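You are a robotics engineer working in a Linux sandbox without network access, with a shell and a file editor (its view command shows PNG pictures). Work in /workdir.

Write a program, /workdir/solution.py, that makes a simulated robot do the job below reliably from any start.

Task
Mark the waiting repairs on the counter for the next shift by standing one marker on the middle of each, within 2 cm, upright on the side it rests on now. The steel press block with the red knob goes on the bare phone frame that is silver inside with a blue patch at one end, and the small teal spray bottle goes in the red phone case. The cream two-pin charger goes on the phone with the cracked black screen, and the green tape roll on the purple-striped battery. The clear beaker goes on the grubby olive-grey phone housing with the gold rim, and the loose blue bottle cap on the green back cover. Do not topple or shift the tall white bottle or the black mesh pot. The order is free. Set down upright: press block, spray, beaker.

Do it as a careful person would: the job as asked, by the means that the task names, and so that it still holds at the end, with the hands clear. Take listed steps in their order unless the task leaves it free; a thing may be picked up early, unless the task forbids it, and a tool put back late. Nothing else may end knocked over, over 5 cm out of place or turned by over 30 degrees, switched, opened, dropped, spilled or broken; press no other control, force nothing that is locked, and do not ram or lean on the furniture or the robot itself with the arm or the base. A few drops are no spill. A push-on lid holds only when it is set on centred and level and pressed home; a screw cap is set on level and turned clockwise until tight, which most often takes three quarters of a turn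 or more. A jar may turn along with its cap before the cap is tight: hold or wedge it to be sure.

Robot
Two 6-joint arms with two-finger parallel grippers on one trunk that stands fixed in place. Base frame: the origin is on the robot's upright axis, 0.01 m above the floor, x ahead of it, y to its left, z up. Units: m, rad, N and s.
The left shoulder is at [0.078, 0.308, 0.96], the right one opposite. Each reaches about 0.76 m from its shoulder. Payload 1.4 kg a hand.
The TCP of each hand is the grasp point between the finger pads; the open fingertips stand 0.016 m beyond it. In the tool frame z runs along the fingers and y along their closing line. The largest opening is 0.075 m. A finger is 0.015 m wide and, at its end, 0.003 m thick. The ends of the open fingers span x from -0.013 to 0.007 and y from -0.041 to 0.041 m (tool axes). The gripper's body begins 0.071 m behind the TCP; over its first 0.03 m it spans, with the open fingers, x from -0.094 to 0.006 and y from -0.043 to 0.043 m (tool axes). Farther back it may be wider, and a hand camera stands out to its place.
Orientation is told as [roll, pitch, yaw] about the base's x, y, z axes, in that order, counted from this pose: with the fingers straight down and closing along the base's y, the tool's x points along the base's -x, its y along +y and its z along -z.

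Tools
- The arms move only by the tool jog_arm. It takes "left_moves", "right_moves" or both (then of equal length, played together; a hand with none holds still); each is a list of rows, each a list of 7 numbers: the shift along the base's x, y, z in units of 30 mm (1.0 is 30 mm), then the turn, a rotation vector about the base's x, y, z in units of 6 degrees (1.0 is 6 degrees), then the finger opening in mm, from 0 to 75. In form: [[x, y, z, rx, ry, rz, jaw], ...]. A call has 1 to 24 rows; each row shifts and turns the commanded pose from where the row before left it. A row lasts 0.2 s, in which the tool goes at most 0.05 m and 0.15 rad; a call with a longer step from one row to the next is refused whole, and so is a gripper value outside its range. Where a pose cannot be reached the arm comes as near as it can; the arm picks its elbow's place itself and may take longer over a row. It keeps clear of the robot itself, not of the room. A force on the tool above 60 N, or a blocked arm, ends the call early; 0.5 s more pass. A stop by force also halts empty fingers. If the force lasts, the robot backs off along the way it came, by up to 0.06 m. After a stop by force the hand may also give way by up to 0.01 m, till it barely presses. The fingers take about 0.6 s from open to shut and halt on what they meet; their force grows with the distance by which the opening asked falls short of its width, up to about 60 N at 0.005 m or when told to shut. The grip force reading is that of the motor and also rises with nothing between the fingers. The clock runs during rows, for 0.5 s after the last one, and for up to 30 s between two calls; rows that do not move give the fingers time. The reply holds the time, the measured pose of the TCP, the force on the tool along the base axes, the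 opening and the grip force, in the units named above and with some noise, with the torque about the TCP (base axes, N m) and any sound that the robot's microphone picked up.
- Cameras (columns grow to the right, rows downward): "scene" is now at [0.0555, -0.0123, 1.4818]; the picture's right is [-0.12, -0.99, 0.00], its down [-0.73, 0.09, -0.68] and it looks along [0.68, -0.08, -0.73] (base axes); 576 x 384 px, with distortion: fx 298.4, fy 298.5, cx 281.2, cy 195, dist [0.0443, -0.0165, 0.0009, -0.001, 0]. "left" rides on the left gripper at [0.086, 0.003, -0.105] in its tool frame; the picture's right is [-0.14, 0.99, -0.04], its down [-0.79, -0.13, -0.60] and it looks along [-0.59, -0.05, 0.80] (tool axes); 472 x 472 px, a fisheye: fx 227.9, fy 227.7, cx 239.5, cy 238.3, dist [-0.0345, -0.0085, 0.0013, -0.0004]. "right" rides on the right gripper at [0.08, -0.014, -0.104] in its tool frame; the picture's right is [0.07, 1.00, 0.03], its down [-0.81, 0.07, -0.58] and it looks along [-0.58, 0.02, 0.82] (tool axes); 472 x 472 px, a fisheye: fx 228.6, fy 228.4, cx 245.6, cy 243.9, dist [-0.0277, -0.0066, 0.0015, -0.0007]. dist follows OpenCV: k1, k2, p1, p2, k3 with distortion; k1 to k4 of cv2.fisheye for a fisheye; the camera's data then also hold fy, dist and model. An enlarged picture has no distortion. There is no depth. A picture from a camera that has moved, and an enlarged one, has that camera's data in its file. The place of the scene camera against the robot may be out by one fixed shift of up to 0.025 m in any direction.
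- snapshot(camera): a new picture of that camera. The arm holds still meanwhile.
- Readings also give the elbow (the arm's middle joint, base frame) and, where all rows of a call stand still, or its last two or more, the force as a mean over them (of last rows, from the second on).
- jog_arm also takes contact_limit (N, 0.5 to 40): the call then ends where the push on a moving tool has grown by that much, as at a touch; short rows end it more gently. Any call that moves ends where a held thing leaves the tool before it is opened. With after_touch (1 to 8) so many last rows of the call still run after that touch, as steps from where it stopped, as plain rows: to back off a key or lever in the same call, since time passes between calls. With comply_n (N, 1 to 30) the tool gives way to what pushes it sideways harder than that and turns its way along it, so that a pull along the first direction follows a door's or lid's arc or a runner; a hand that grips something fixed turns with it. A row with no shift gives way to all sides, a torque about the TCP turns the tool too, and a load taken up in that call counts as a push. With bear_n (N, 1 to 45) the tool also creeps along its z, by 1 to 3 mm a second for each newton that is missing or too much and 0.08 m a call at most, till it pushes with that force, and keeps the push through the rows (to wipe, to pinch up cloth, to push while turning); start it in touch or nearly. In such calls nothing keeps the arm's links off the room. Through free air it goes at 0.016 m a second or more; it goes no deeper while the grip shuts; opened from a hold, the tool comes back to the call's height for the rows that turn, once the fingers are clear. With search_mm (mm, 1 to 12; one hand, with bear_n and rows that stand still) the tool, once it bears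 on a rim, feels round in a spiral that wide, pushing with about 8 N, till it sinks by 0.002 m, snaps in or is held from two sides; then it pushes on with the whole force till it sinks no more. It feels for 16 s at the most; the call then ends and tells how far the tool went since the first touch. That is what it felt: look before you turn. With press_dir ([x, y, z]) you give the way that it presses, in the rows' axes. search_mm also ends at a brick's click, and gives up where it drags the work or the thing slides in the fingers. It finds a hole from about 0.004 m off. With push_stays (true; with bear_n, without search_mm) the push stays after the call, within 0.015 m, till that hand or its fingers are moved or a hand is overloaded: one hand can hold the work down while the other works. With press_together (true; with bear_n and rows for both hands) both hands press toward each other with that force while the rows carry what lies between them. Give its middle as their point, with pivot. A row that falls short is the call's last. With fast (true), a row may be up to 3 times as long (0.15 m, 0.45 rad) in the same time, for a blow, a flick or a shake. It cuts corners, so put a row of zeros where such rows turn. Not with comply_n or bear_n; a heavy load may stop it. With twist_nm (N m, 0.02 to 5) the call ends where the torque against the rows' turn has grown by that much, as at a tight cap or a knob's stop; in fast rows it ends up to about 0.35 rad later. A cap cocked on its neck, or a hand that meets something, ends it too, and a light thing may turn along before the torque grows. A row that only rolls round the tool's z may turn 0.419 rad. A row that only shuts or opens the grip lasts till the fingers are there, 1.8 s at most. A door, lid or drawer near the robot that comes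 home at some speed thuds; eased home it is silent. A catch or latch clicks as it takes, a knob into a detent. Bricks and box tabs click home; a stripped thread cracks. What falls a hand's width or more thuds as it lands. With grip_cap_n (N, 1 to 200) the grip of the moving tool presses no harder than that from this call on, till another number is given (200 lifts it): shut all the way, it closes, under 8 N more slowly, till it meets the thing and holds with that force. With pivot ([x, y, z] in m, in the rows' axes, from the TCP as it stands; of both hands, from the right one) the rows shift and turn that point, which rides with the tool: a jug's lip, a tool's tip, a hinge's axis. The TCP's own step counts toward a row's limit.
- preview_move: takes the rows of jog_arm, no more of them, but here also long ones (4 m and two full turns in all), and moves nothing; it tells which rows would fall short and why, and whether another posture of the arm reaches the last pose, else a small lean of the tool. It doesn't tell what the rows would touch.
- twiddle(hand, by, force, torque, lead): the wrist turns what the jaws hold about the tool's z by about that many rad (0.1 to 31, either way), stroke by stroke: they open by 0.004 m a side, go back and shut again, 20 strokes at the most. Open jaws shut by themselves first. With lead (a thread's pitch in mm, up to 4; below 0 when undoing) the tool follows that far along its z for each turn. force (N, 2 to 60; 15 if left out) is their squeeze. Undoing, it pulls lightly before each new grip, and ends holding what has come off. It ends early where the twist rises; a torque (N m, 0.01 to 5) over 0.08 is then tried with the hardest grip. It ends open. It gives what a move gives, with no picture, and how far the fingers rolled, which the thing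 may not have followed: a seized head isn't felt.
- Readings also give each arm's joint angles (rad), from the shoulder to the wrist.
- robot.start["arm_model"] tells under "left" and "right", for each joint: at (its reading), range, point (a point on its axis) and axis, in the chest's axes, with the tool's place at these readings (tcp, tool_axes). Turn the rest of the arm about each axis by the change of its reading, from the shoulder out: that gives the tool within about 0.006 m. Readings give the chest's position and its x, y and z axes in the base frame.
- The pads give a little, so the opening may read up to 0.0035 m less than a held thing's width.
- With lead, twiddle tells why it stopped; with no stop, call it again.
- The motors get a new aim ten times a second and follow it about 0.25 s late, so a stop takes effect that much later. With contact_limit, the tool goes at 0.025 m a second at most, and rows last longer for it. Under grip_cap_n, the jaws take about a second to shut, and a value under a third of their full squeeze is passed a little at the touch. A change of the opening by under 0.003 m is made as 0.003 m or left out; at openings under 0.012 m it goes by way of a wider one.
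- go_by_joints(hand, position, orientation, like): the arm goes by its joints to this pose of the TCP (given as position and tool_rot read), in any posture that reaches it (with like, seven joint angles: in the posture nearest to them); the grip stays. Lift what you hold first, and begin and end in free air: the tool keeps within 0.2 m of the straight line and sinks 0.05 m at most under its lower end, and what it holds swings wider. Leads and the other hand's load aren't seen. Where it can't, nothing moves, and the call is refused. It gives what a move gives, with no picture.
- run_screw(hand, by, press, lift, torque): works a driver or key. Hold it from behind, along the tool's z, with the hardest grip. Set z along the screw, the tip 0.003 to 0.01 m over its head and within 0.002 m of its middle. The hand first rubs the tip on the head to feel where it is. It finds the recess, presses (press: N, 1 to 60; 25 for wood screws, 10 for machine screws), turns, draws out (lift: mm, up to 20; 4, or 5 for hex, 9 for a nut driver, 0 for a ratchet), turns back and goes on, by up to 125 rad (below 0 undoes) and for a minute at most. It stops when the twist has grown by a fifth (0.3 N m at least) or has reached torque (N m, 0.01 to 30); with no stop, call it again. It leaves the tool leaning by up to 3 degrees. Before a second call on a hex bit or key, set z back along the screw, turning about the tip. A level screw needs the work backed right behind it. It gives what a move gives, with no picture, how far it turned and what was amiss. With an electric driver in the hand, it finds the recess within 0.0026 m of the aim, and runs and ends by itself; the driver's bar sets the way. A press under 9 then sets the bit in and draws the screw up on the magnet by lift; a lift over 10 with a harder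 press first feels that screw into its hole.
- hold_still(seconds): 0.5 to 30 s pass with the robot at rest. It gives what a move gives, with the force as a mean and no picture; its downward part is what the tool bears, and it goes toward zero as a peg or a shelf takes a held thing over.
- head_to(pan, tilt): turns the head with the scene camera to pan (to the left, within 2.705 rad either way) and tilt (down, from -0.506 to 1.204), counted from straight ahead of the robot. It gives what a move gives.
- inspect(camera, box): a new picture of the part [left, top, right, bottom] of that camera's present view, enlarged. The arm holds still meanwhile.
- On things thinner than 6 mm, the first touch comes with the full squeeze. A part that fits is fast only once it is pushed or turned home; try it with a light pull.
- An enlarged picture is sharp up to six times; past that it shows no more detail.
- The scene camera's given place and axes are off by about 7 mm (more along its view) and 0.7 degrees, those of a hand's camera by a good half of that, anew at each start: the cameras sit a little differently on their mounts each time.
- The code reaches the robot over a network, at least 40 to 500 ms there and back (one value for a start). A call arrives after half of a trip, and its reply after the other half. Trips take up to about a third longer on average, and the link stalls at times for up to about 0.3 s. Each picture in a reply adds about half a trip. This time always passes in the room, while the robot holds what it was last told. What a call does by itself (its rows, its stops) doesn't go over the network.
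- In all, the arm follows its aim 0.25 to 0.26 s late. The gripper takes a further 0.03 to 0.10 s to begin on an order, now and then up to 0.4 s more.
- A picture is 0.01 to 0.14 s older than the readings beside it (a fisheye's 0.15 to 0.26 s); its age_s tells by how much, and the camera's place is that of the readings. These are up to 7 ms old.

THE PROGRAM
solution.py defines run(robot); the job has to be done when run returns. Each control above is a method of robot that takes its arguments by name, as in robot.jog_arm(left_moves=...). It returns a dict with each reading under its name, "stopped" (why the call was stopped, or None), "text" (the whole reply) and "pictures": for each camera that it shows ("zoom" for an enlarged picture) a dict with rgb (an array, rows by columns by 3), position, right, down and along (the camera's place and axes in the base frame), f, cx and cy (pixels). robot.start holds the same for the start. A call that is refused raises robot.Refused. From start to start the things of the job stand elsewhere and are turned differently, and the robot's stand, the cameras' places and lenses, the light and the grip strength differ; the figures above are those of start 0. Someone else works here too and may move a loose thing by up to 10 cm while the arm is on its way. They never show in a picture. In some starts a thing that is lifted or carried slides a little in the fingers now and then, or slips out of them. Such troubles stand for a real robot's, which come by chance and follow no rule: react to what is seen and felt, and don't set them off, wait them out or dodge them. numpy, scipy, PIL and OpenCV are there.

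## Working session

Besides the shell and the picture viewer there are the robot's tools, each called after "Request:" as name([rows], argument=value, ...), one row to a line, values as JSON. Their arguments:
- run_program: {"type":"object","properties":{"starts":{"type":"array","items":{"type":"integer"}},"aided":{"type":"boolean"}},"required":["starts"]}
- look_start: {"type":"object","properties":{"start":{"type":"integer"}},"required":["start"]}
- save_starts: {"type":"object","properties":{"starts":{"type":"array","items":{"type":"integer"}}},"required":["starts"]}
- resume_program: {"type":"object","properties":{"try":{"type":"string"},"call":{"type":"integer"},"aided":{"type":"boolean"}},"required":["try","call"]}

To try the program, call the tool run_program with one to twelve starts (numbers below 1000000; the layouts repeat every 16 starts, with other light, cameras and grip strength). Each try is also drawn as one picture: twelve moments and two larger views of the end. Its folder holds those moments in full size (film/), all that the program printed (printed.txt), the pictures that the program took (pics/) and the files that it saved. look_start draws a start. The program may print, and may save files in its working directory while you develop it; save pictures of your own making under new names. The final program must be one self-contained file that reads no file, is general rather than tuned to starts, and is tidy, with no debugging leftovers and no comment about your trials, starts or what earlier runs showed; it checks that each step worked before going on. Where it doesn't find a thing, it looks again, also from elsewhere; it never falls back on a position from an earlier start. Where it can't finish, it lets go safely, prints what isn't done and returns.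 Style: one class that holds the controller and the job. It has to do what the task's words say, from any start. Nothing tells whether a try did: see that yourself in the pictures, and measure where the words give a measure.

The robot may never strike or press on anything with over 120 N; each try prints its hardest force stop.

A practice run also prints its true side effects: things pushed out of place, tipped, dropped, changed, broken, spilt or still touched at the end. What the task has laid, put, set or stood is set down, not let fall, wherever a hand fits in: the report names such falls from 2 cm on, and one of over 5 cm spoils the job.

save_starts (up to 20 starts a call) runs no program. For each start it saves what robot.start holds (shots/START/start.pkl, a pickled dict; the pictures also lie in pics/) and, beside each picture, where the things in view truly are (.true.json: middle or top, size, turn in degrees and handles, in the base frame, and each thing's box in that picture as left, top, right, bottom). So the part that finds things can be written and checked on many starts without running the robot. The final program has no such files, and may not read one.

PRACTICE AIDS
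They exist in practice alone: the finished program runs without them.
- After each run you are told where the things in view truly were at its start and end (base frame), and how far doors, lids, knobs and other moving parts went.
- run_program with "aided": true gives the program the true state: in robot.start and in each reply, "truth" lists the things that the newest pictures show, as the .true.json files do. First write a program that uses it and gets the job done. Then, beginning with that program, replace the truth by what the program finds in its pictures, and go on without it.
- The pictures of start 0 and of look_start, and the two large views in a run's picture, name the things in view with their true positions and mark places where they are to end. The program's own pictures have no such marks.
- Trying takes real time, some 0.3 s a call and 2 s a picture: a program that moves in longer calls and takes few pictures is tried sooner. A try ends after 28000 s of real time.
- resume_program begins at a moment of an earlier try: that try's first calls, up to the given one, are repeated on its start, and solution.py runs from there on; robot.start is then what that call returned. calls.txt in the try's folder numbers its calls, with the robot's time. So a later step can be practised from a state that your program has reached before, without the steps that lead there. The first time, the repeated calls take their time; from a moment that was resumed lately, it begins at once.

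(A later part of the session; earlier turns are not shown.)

Request:
run_program(starts=[0], aided=true)

```text
start 0: the program ran to its end; ended at 25 s after 23 calls; force stops 0; side effects: none; picture: runs/003_start0/film.png
truly, at the start (base frame, m): display press block middle [0.553, 0.067, 0.815], turned -86.0 degrees; blue phone frame middle [0.637, 0.111, 0.794], turned -3.0 degrees; water bottle cap middle [0.474, -0.28, 0.798], turned -132.0 degrees; phone back cover middle [0.47, -0.368, 0.793], turned -95.0 degrees; insulating tape middle [0.607, -0.419, 0.8], turned 8.0 degrees; purple-striped phone battery middle [0.652, -0.242, 0.793], turned -10.0 degrees; phone charger middle [0.389, -0.275, 0.802], turned -91.0 degrees; cracked phone middle [0.489, -0.055, 0.795], turned -80.0 degrees; screen cleaner spray middle [0.446, 0.016, 0.852], turned 116.0 degrees; phone case middle [0.63, -0.079, 0.795], turned 1.0 degrees; lab beaker middle [0.473, 0.09, 0.838], turned -23.0 degrees; old phone housing middle [0.462, 0.248, 0.794], turned -17.0 degrees; distilled water bottle middle [0.803, -0.157, 0.878], turned -151.0 degrees; pen pot middle [0.574, 0.345, 0.842], turned 15.0 degrees; phone back cover middle [0.494, -0.183, 0.805], turned 82.0 degrees; flat display box middle [0.498, -0.179, 0.796], turned -97.0 degrees
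truly, at the end (base frame, m): display press block middle [0.553, 0.067, 0.815], turned -86.0 degrees; blue phone frame middle [0.637, 0.111, 0.794], turned -3.0 degrees; water bottle cap middle [0.474, -0.28, 0.798], turned -132.0 degrees; phone back cover middle [0.47, -0.368, 0.793], turned -95.0 degrees; insulating tape middle [0.607, -0.419, 0.8], turned 8.0 degrees; purple-striped phone battery middle [0.652, -0.242, 0.793], turned -10.0 degrees; phone charger middle [0.389, -0.275, 0.802], turned -91.0 degrees; cracked phone middle [0.489, -0.055, 0.795], turned -80.0 degrees; screen cleaner spray middle [0.446, 0.016, 0.852], turned 116.0 degrees; phone case middle [0.63, -0.079, 0.795], turned 1.0 degrees; lab beaker middle [0.473, 0.09, 0.838], turned -23.0 degrees; old phone housing middle [0.462, 0.248, 0.794], turned -17.0 degrees; distilled water bottle middle [0.803, -0.157, 0.878], turned -151.0 degrees; pen pot middle [0.574, 0.345, 0.842], turned 15.0 degrees; phone back cover middle [0.494, -0.183, 0.805], turned 82.0 degrees; flat display box middle [0.498, -0.179, 0.796], turned -97.0 degrees
truly, parts that move: spray button slides from 0 (shut) to 5 (open) mm: -0 at the start, -0 to -0 on the way, -0 at the end
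9, 0.9561]
right_tool_rot: [0.002, -0.515, 0.304]
right_wrist_force: [0.1, -0.1, 1.8]
right_mean force: [0.42, 0.41, 1.79]
right_torque: [-0.04, 0.03, 0.0]
right_gripper_width: 0.0
right_grip_force: 44.7
right_joint angles: [0.333, 0.443, 0.0, 1.414, 0.77, 1.583, 0.026]
right_elbow: [0.1861, -0.2559, 1.198]
right joints allow a turn about the tool's z of: [2.094, -2.094]
chest position: [0.0, 0.0, 0.9598]
chest axes: [[1.0, 0.0, 0.0], [0.0, 1.0, 0.0], [0.0, 0.0, 1.0]]
head pan, tilt: [-0.002, 0.901]
['stopped', 'text', 't', 'left_position', 'left_tool_rot', 'left_wrist_force', 'left_mean force', 'left_torque', 'left_gripper_width', 'left_grip_force', 'left_joint angles', 'left_elbow', 'right_position', 'right_tool_rot', 'right_wrist_force', 'right_mean force', 'right_torque', 'right_gripper_width', 'right_grip_force', 'right_joint angles', 'right_elbow', "right joints allow a turn about the tool's z of", 'chest position', 'chest axes', 'head pan, tilt', 'truth', 'pictures'] {}
snap taken
['stopped', 'text', 'taken', 'truth', 'pictures'] {'right': {'position': array([ 0.3902, -0.1986,  1.0066]), 'right': array([-0.3489,  0.9353, -0.0575]), 'down': array([0.3816, 0.1978, 0.9029]), 'along': array([ 0.8559,  0.2932, -0.426 ]), 'f': 228.6, 'cx': 245.6, 'cy': 243.9, 'fy': 228.4, 'dist': array([-0.0277, -0.0066,  0.0015, -0.0007]), 'model': 'fisheye', 'age_s': 0.209, 'rgb': (472, 472, 3)}}
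insp 1.39 times; it has an f, cx and cy of its own
['stopped', 'text', '1.39 times; it has an f, cx and cy of its own', 'truth', 'pictures'] {'zoom': {'position': array([ 0.3902, -0.1986,  1.0066]), 'right': array([-0.3489,  0.9353, -0.0575]), 'down': array([0.3816, 0.1978, 0.9029]), 'along': array([ 0.8559,  0.2932, -0.426 ]), 'f': 317.2, 'cx': 250.5, 'cy': 149.7, 'age_s': 0.22, 'rgb': (472, 472, 3)}}
snap taken
['stopped', 'text', 'taken', 'truth', 'pictures'] {'scene': {'position': array([ 5.0200e-02, -2.0000e-04,  1.4741e+00]), 'right': array([-0.0017, -1.    ,  0.    ]), 'down': array([-0.7832,  0.0013, -0.6218]), 'along': array([ 0.6218, -0.001 , -0.7832]), 'f': 298.4, 'cx': 281.2, 'cy': 195.0, 'fy': 298.5, 'dist': array([ 0.0443, -0.0165,  0.0009, -0.001 ,  0.    ]), 'model': 'radial', 'age_s': 0.134, 'rgb': (384, 576, 3)}}
prev right hand would fall short: row 1 (row 1: the arm can't take that pose from this posture; short by 0.197 m and 0.0 rad; no clear posture reaches the last pose from here)
['stopped', 'text', 'right hand would fall short', 'truth', 'pictures'] {}
```

```bash
cd /workdir && ls runs/003_start0 runs/003_start0/pics runs/003_start0/film; cat runs/003_start0/calls.txt | cut -c1-150; python3 -c "
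import pickle
L=pickle.load(open('runs/003_start0/log.pkl','rb'))
for n,r in L:
    print(n,r.get('right_position'),r.get('right_tool_rot'),r.get('right_wrist_force'),[(c,p['rgb'].shape,p['f'],p['cx'],p['cy'],p['along']) for c,p in r['pictures'].items()],len(r['truth']),type(r['truth']))
print(L[3][1]['truth'][:2] if isinstance(L[3][1]['truth'],list) else L[3][1]['truth'].keys())
"
```

```text
runs/003_start0:
calls.txt
film
film.png
log.pkl
pics
printed.txt
solution.py

runs/003_start0/film:
00_0s.png
01_5s.png
02_5s.png
03_11s.png
04_11s.png
05_11s.png
06_14s.png
07_14s.png
08_20s.png
09_24s.png
10_24s.png
11_25s.png

runs/003_start0/pics:
000_left.json
000_left.png
000_right.json
000_right.png
000_scene.json
000_scene.png
004_scene.json
004_scene.png
005_zoom.json
005_zoom.png
006_zoom.json
006_zoom.png
007_zoom.json
007_zoom.png
008_zoom.json
008_zoom.png
009_zoom.json
009_zoom.png
010_zoom.json
010_zoom.png
013_scene.json
013_scene.png
015_scene.json
015_scene.png
022_right.json
022_right.png
023_zoom.json
023_zoom.png
024_scene.json
024_scene.png
1 1.4 s go_by_joints
2 3.3 s go_by_joints
3 4.8 s head_to
4 5.1 s snapshot
5 5.6 s inspect
6 6.2 s inspect
7 6.7 s inspect
8 7.2 s inspect
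9 7.8 s inspect
10 8.3 s inspect
11 10.6 s head_to
12 10.9 s snapshot
13 13.9 s head_to
14 14.3 s snapshot
15 16.6 s head_to
16 18.6 s go_by_joints
17 19.9 s jog_arm
18 21.2 s jog_arm
19 22.9 s jog_arm
20 23.2 s snapshot
21 23.8 s inspect
22 24.3 s snapshot
23 24.9 s preview_move
goL [0.3154, -0.2362, 1.0017] [0.007, 0.0, 0.001] [0.0, -0.5, -0.6] [] 16 <class 'list'>
goR [0.17, -0.5398, 1.009] [-0.007, -0.006, -1.098] [-0.7, 3.8, -1.5] [] 16 <class 'list'>
head [0.1693, -0.5389, 1.0098] [-0.007, -0.002, -1.1] [-0.5, 4.1, -1.5] [] 16 <class 'list'>
snap None None None [('scene', (384, 576, 3), 298.4, 281.2, 195.0, array([ 0.6224, -0.0015, -0.7827]))] 16 <class 'list'>
insp None None None [('zoom', (384, 576, 3), 897.1, 551.7, 224.9, array([ 0.6224, -0.0015, -0.7827]))] 16 <class 'list'>
insp None None None [('zoom', (384, 576, 3), 897.1, -17.1, 224.9, array([ 0.6224, -0.0015, -0.7827]))] 16 <class 'list'>
insp None None None [('zoom', (384, 576, 3), 897.1, 267.4, 224.9, array([ 0.6224, -0.0015, -0.7827]))] 16 <class 'list'>
insp None None None [('zoom', (384, 576, 3), 1789.8, 485.9, 209.9, array([ 0.6224, -0.0015, -0.7827]))] 16 <class 'list'>
insp None None None [('zoom', (384, 576, 3), 1195.7, 420.2, 140.2, array([ 0.6224, -0.0015, -0.7827]))] 16 <class 'list'>
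insp None None None [('zoom', (384, 576, 3), 303.0, 283.0, 195.2, array([ 0.6224, -0.0015, -0.7827]))] 16 <class 'list'>
head [0.1693, -0.5389, 1.0098] [-0.007, -0.002, -1.1] [-1.2, 3.9, -2.0] [] 16 <class 'list'>
snap None None None [('scene', (384, 576, 3), 298.4, 281.2, 195.0, array([ 0.4124,  0.6448, -0.6436]))] 16 <class 'list'>
head [0.1693, -0.5389, 1.0098] [-0.007, -0.002, -1.1] [-1.6, 3.6, -2.3] [] 16 <class 'list'>
snap None None None [('scene', (384, 576, 3), 298.4, 281.2, 195.0, array([ 0.4129, -0.6445, -0.6435]))] 16 <class 'list'>
head [0.1693, -0.5389, 1.0098] [-0.007, -0.002, -1.1] [-1.1, 2.9, -2.7] [] 16 <class 'list'>
goR [0.4968, -0.15, 0.9813] [0.002, -0.503, 0.303] [-5.5, -1.6, -1.9] [] 16 <class 'list'>
jog [0.4974, -0.1495, 0.9825] [0.003, -0.506, 0.304] [-4.9, -1.8, -1.5] [] 16 <class 'list'>
jog [0.4995, -0.1482, 0.9566] [0.003, -0.513, 0.304] [3.5, 0.6, 2.5] [] 16 <class 'list'>
jog [0.5001, -0.149, 0.9561] [0.002, -0.515, 0.304] [0.1, -0.1, 1.8] [] 16 <class 'list'>
snap None None None [('right', (472, 472, 3), 228.6, 245.6, 243.9, array([ 0.8559,  0.2932, -0.426 ]))] 16 <class 'list'>
insp None None None [('zoom', (472, 472, 3), 317.2, 250.5, 149.7, array([ 0.8559,  0.2932, -0.426 ]))] 16 <class 'list'>
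snap None None None [('scene', (384, 576, 3), 298.4, 281.2, 195.0, array([ 0.6218, -0.001 , -0.7832]))] 16 <class 'list'>
prev None None None [] 16 <class 'list'>
[{'name': 'display press block', 'centre': [0.553, 0.067, 0.815], 'size': [0.064, 0.048, 0.05], 'yaw': -86.0, 'tilt': 0, 'foot_top_z': [0.79, 0.84]}, {'name': 'blue phone frame', 'centre': [0.637, 0.111, 0.794], 'size': [0.071, 0.156, 0.008], 'yaw': -3.0, 'tilt': 0, 'foot_top_z': [0.79, 0.798]}]
```

View /workdir/runs/003_start0/film.png

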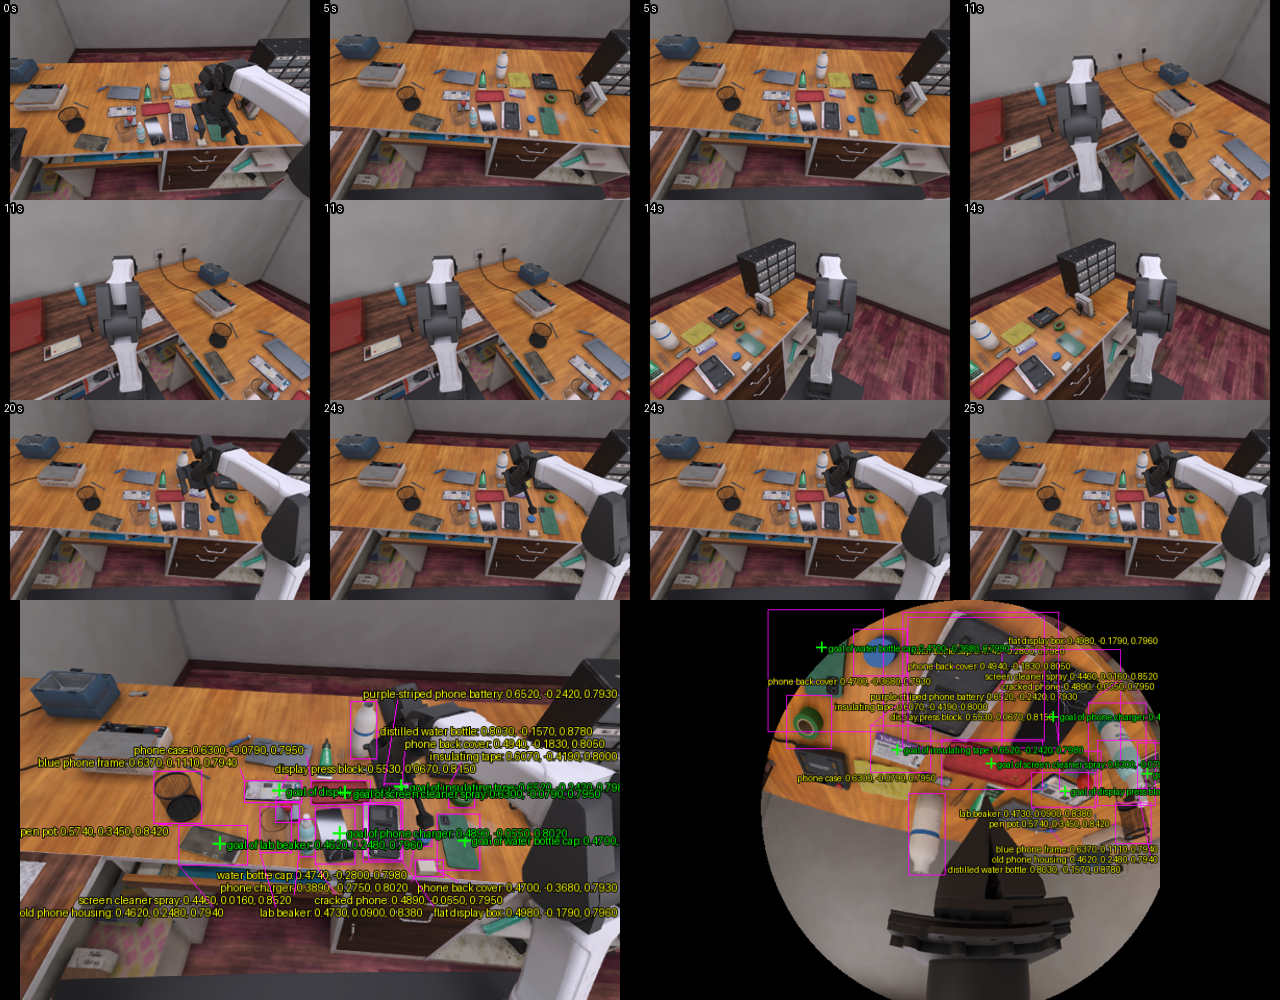

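```bash
cd /workdir && python3 -c "
import cv2, numpy as np
r=lambda n:cv2.imread('runs/003_start0/pics/'+n+'.png')
a=np.hstack([r('005_zoom'),r('006_zoom'),r('008_zoom')])
b=np.hstack([r('022_right'),r('023_zoom'),cv2.resize(r('024_scene')[60:260,250:582],(784,472),interpolation=cv2.INTER_CUBIC)])
cv2.imwrite('dev/v.png',np.vstack([a,b]))
"
```

```text
(no output)
```

View /workdir/dev/v.png

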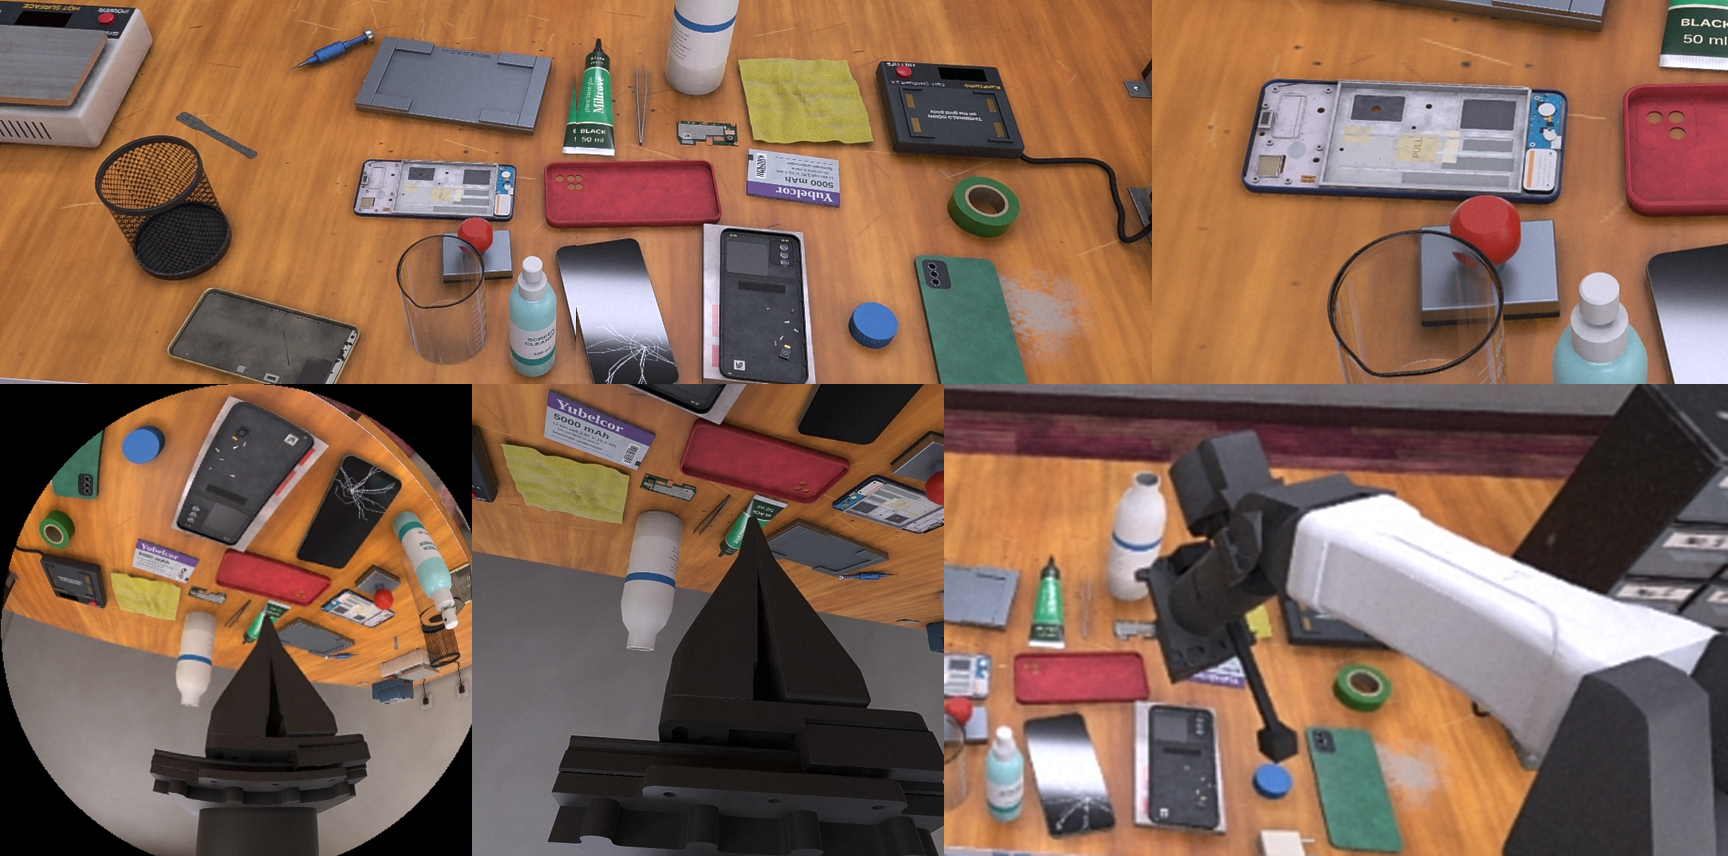

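```bash
cd /workdir && cat > solution.py <<'E'
import numpy as np, pickle
from scipy.spatial.transform import Rotation as Rot
D=np.diag([-1.,1,-1])
def rpy(x,z):
    x=np.array(x,float);z=np.array(z,float);z/=np.linalg.norm(z);x-=z*(x@z);x/=np.linalg.norm(x)
    return Rot.from_matrix(np.c_[x,np.cross(z,x),z]@D).as_euler('xyz').tolist()
def run(robot):
    log=[]
    def rec(name,r):
        log.append((name,r)); return r
    def go(h,p,o):
        try: rec('go',robot.go_by_joints(hand=h,position=p,orientation=o))
        except robot.Refused as e: print('ref',p,o,e)
    go('left',[0.17,0.54,1.01],[0,0,1.1])
    rec('head',robot.head_to(pan=0.0,tilt=0.9))
    go('right',[0.66,-0.3,0.95],[0,-0.8,0.0])
    for ax in (2,1,0):
        for sg in (-1,1,1,-1):
            for i in range(6):
                r=[0]*6+[75]; r[ax]=sg*2/30
                rec(('jog',ax,sg*2),robot.jog_arm(right_moves=[r]))
    for x,z in (([-.78,0,-.62],[0,1,0]),([-.62,0,.78],[0,1,0]),([.62,0,-.78],[0,1,0]),([-.78,0,.3],[0,1,0])):
        go('right',[0.40,0.08,1.08],rpy(x,z))
        rec('insp',robot.inspect(camera='scene',box=[210,100,450,260]))
    go('right',[0.40,-0.2,1.08],[0,-1.1,0.3])
    for w in (75,40,0):
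        rec('jaw',robot.jog_arm(right_moves=[[0,0,0,0,0,0,w]]*2))
        rec('snap',robot.snapshot(camera='right'))
    pickle.dump(log,open('log.pkl','wb'))
E
```

```text
(no output)
```

Request:
run_program(starts=[0,1], aided=true)

```text
start 0: the program ran to its end; ended at 98 s after 90 calls; force stops 0; side effects: none; picture: runs/004_start0/film.png
truly, at the start (base frame, m): display press block middle [0.553, 0.067, 0.815], turned -86.0 degrees; blue phone frame middle [0.637, 0.111, 0.794], turned -3.0 degrees; water bottle cap middle [0.474, -0.28, 0.798], turned -132.0 degrees; phone back cover middle [0.47, -0.368, 0.793], turned -95.0 degrees; insulating tape middle [0.607, -0.419, 0.8], turned 8.0 degrees; purple-striped phone battery middle [0.652, -0.242, 0.793], turned -10.0 degrees; phone charger middle [0.389, -0.275, 0.802], turned -91.0 degrees; cracked phone middle [0.489, -0.055, 0.795], turned -80.0 degrees; screen cleaner spray middle [0.446, 0.016, 0.852], turned 116.0 degrees; phone case middle [0.63, -0.079, 0.795], turned 1.0 degrees; lab beaker middle [0.473, 0.09, 0.838], turned -23.0 degrees; old phone housing middle [0.462, 0.248, 0.794], turned -17.0 degrees; distilled water bottle middle [0.803, -0.157, 0.878], turned -151.0 degrees; pen pot middle [0.574, 0.345, 0.842], turned 15.0 degrees; phone back cover middle [0.494, -0.183, 0.805], turned 82.0 degrees; flat display box middle [0.498, -0.179, 0.796], turned -97.0 degrees
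truly, at the end (base frame, m): display press block middle [0.553, 0.067, 0.815], turned -86.0 degrees; blue phone frame middle [0.637, 0.111, 0.794], turned -3.0 degrees; water bottle cap middle [0.474, -0.28, 0.798], turned -132.0 degrees; phone back cover middle [0.47, -0.368, 0.793], turned -95.0 degrees; insulating tape middle [0.607, -0.419, 0.8], turned 8.0 degrees; purple-striped phone battery middle [0.652, -0.242, 0.793], turned -10.0 degrees; phone charger middle [0.389, -0.275, 0.802], turned -91.0 degrees; cracked phone middle [0.489, -0.055, 0.795], turned -80.0 degrees; screen cleaner spray middle [0.446, 0.016, 0.852], turned 116.0 degrees; phone case middle [0.63, -0.079, 0.795], turned 1.0 degrees; lab beaker middle [0.473, 0.09, 0.838], turned -23.0 degrees; old phone housing middle [0.462, 0.248, 0.794], turned -17.0 degrees; distilled water bottle middle [0.803, -0.157, 0.878], turned -151.0 degrees; pen pot middle [0.574, 0.345, 0.842], turned 15.0 degrees; square brass spacer middle [0.173, 0.634, 0.793], turned -15.0 degrees; charging board middle [0.158, 0.661, 0.791], turned -35.0 degrees
truly, parts that move: spray button slides from 0 (shut) to 5 (open) mm: -0 at the start, -0 to -0 on the way, -0 at the end
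ref [0.4, 0.08, 1.08] [1.5707963267948966, 0.8991901705411567, 0.0] it found no way there; nothing moved

start 1: the program ran to its end; ended at 67 s after 90 calls; force stops 0; side effects: none; picture: runs/004_start1/film.png
truly, at the start (base frame, m): display press block middle [0.616, 0.128, 0.825], turned -103.0 degrees; blue phone frame middle [0.709, 0.13, 0.803], turned 8.0 degrees; water bottle cap middle [0.587, -0.264, 0.808], turned -64.0 degrees; phone back cover middle [0.604, -0.365, 0.803], turned -82.0 degrees; insulating tape middle [0.737, -0.383, 0.809], turned 74.0 degrees; purple-striped phone battery middle [0.761, -0.215, 0.802], turned 0.0 degrees; phone charger middle [0.533, -0.27, 0.812], turned -91.0 degrees; cracked phone middle [0.579, -0.066, 0.804], turned -91.0 degrees; screen cleaner spray middle [0.567, 0.021, 0.861], turned 31.0 degrees; phone case middle [0.722, -0.06, 0.805], turned 5.0 degrees; lab beaker middle [0.523, 0.172, 0.847], turned -115.0 degrees; old phone housing middle [0.541, 0.315, 0.803], turned -96.0 degrees; distilled water bottle middle [0.897, -0.107, 0.887], turned -47.0 degrees; pen pot middle [0.782, 0.349, 0.85], turned 153.0 degrees; square brass spacer middle [0.163, 0.587, 0.802], turned -7.0 degrees; display flex cable middle [0.234, 0.638, 0.8], turned -87.0 degrees
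truly, at the end (base frame, m): display press block middle [0.616, 0.128, 0.825], turned -103.0 degrees; blue phone frame middle [0.709, 0.13, 0.803], turned 8.0 degrees; water bottle cap middle [0.587, -0.264, 0.808], turned -64.0 degrees; phone back cover middle [0.604, -0.365, 0.803], turned -82.0 degrees; insulating tape middle [0.737, -0.383, 0.809], turned 74.0 degrees; purple-striped phone battery middle [0.761, -0.215, 0.802], turned 0.0 degrees; phone charger middle [0.533, -0.27, 0.812], turned -91.0 degrees; cracked phone middle [0.579, -0.066, 0.804], turned -91.0 degrees; screen cleaner spray middle [0.567, 0.021, 0.861], turned 31.0 degrees; phone case middle [0.722, -0.06, 0.805], turned 5.0 degrees; lab beaker middle [0.523, 0.172, 0.847], turned -115.0 degrees; old phone housing middle [0.541, 0.315, 0.803], turned -96.0 degrees; distilled water bottle middle [0.897, -0.107, 0.887], turned -47.0 degrees; pen pot middle [0.782, 0.349, 0.85], turned 153.0 degrees; square brass spacer middle [0.163, 0.587, 0.802], turned -7.0 degrees; charging board middle [0.144, 0.612, 0.801], turned -27.0 degrees
truly, parts that move: spray button slides from 0 (shut) to 5 (open) mm: -0 at the start, -0 to -0 on the way, -0 at the end
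ref [0.4, 0.08, 1.08] [1.5707963267948966, 0.8991901705411567, 0.0] it found no way there; nothing moved
```

```bash
cd /workdir && python3 -c "
import pickle,numpy as np,cv2
np.set_printoptions(precision=1,suppress=True,linewidth=200)
for s in (0,1):
  L=pickle.load(open(f'runs/004_start{s}/log.pkl','rb'))
  print(L[2][1]['right_position'],L[2][1]['right_tool_rot'],L[2][1]['right_joint angles'])
  for ax in (2,1,0):
    J=[(n,r) for n,r in L if n[0]=='jog' and n[1]==ax]
    print('cmd',np.cumsum([n[2] for n,r in J])*1.0)
    print('got',np.array([(np.array(r['right_position'])-[.66,-.3,.95])[ax]*1e3 for n,r in J]))
    print('F  ',np.array([r['right_wrist_force'][ax] for n,r in J]))
  print(np.ptp([r['right_joint angles'] for n,r in L if n[0]=='jog'],axis=0)*1e3)
  if s==0:
    a=np.hstack([r['pictures']['zoom']['rgb'] for n,r in L if n=='insp'][1:])
    a0=[r['pictures']['zoom']['rgb'] for n,r in L if n=='insp'][0]
    b=np.hstack([r['pictures']['right']['rgb'] for n,r in L if n=='snap']+[np.zeros((472,1728-1416,3),np.uint8)])
    cv2.imwrite('dev/v.png',(255*(np.vstack([a,b])[...,::-1]/255)**0.7).astype(np.uint8))
"
```

```text
[0.6578, -0.2989, 0.9524] [0.009, -0.799, -0.007] [0.0, 0.771, 0.0, 1.03, 0.541, 1.567, 0.005]
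cmd [ -2.  -4.  -6.  -8. -10. -12. -10.  -8.  -6.  -4.  -2.   0.   2.   4.   6.   8.  10.  12.  10.   8.   6.   4.   2.   0.]
got [ 2.4  3.1  3.  -1.8 -3.  -4.2 -4.  -4.  -4.1 -4.9 -1.5  2.   2.4  6.4  9.4  9.2  9.5 14.6 14.6 14.3 12.8 10.9  8.6  5.7]
F   [-2.1  0.7  2.1  2.   2.5  1.8  1.3 -0.3 -2.  -0.9 -2.1 -1.4 -1.6 -2.7 -0.4 -1.3 -1.3 -0.5  0.3  2.1  2.3  1.6  1.5  2.5]
cmd [ -2.  -4.  -6.  -8. -10. -12. -10.  -8.  -6.  -4.  -2.   0.   2.   4.   6.   8.  10.  12.  10.   8.   6.   4.   2.   0.]
got [ -0.6  -1.7  -4.4  -6.4  -9.1 -10.7  -9.5  -8.5  -7.7  -6.5  -4.7  -1.4   0.1   1.9   4.8   6.5   8.4  10.1   9.5   8.3   7.3   5.7   4.    1.4]
F   [ 0.3  0.   0.1  0.4  1.3  0.1  0.2  0.1 -0.4 -1.   0.2 -0.6 -0.9 -0.2 -0.4 -0.5  0.2 -0.2  0.4  0.   0.4  0.7  1.2 -0.1]
cmd [ -2.  -4.  -6.  -8. -10. -12. -10.  -8.  -6.  -4.  -2.   0.   2.   4.   6.   8.  10.  12.  10.   8.   6.   4.   2.   0.]
got [ -1.   -3.   -5.8  -7.5 -10.1 -11.7 -11.6  -9.3  -5.6  -4.   -2.4  -0.5   1.1   3.5   6.3   8.4   9.5  11.2  10.6   8.6   5.2   3.4   0.8  -1.1]
F   [  9.2   5.2   7.6   7.2   9.3   9.8  -0.7  -4.5 -13.   -8.2  -7.1  -7.9  -8.3  -7.7  -9.   -8.7 -11.1  -9.6   5.5   9.5  12.6   7.2   7.1   7.6]
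[ 40.  96.   0. 199.  78.  23.  19.]
[0.6584, -0.304, 0.9467] [0.002, -0.796, -0.009] [-0.007, 0.78, 0.0, 1.037, 0.529, 1.569, 0.002]
cmd [ -2.  -4.  -6.  -8. -10. -12. -10.  -8.  -6.  -4.  -2.   0.   2.   4.   6.   8.  10.  12.  10.   8.   6.   4.   2.   0.]
got [-2.7 -2.7 -2.7 -3.1 -5.8 -7.3 -8.  -7.8 -7.8 -8.4 -7.9 -3.9  1.3  1.6  5.2  5.9  7.1  8.8  8.8  8.7  6.3  6.   2.1  1.4]
F   [-0.7 -1.5 -0.2  3.2  2.6  2.2  0.9  0.8 -0.4 -3.7 -1.5 -1.8 -0.6 -2.4 -3.7 -1.8 -1.2 -2.   0.   1.6  1.8  1.5  1.6  1. ]
cmd [ -2.  -4.  -6.  -8. -10. -12. -10.  -8.  -6.  -4.  -2.   0.   2.   4.   6.   8.  10.  12.  10.   8.   6.   4.   2.   0.]
got [-2.7 -3.7 -5.  -6.3 -7.9 -9.8 -9.3 -7.4 -6.9 -5.3 -2.8 -2.2  0.2  1.4  3.3  5.6  7.9  9.6  9.1  8.   6.5  6.1  3.9  2.3]
F   [ 0.   0.8  0.9  1.1  0.6  0.7 -0.3 -0.5  0.4 -0.5 -1.3 -0.5 -0.6 -0.2 -1.1 -1.  -0.5 -1.2  0.3 -0.6  0.2  0.8  0.4  1.6]
cmd [ -2.  -4.  -6.  -8. -10. -12. -10.  -8.  -6.  -4.  -2.   0.   2.   4.   6.   8.  10.  12.  10.   8.   6.   4.   2.   0.]
got [ -1.5  -4.5  -6.4  -8.5 -10.5 -13.1 -13.   -8.8  -6.   -5.1  -3.5  -1.5   1.    3.1   5.4   7.5   9.7  11.3  10.3   7.    4.1   1.9   1.1  -0.9]
F   [  5.1   7.8   7.2  10.3   6.8  10.9  -3.8  -4.1  -6.1 -12.8 -13.2  -7.9  -9.1  -8.7  -8.4 -15.4  -8.8 -12.4   3.7   3.5   7.7   8.3   8.3   8.8]
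[ 36.  96.   0. 201.  77.  21.  21.]
```

View /workdir/dev/v.png

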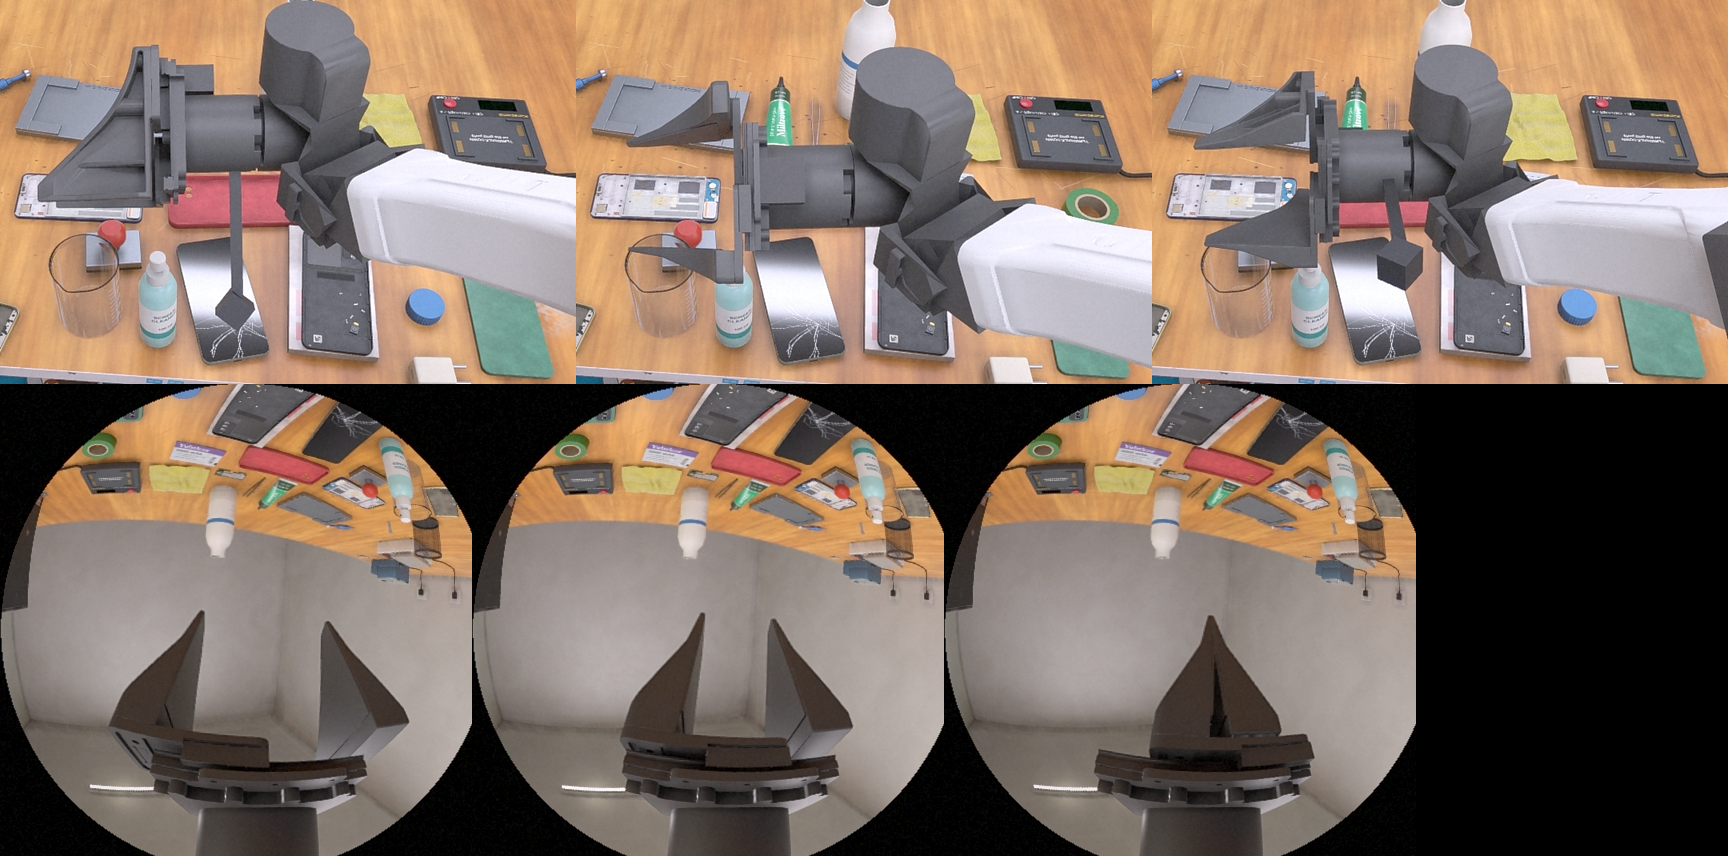

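```bash
cd /workdir && cat > solution.py <<'E'
import numpy as np, pickle
from scipy.spatial.transform import Rotation as Rot
def run(robot):
    log=[('start',robot.start)]
    def rec(name,r):
        log.append((name,r)); return r
    def go(h,p,o):
        try: rec('go',robot.go_by_joints(hand=h,position=[float(v) for v in p],orientation=[float(v) for v in o])); return True
        except robot.Refused as e: print('ref',np.round(p,2))
    for h,s in (('left',1),('right',-1)):
        go(h,[0.38,0.33*s,1.08],[0,-1.1,0])
        rec('cal',robot.snapshot(camera=h))
        rec('jaw',robot.jog_arm(**{h+'_moves':[[0,0,0,0,0,0,16]]*2}))
        rec('cal',robot.snapshot(camera=h))
        rec('jaw',robot.jog_arm(**{h+'_moves':[[0,0,0,0,0,0,75]]*2}))
        go(h,[0.17,0.54*s,1.01],[0,0,1.1*s])
    rec('head',robot.head_to(pan=0.05,tilt=0.92))
    r=rec('scene',robot.snapshot(camera='scene')); p=r['pictures']['scene']
    T={t['name']:t for t in r['truth'] if t.get('tilt',0)<90}
    for v in (-0.42,-0.04):
        for u in (-0.87,-0.3,0.27):
            b=[p['cx']+p['f']*u,p['cy']+p['f']*v,p['cx']+p['f']*(u+0.6),p['cy']+p['f']*(v+0.4)]
            rec('tile',robot.inspect(camera='scene',box=[int(round(x)) for x in b]))
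    for h,s,n,tilt,ups in (('right',-1,'insulating tape',0.95,(0.10,0.05)),('right',-1,'phone charger',0.4,(0.07,)),('left',1,'lab beaker',0.2,(0.16,))):
        c=np.array(T[n]['centre']);c[2]=T[n]['foot_top_z'][0]
        yaw=np.arctan2(c[1]-0.3*s,c[0]-0.06)
        if h=='left': go('right',[0.3,-0.4,1.01],[0,0,-0.4])
        go(h,c+[0,0,0.2],[0,-tilt,yaw])
        for up in ups:
            if go(h,c+[0,0,up],[0,-tilt,yaw]):
                rec('hold',robot.hold_still(seconds=0.5))
                rec('hover',robot.snapshot(camera=h))
    pickle.dump(log,open('log.pkl','wb'))
E
```

```text
(no output)
```

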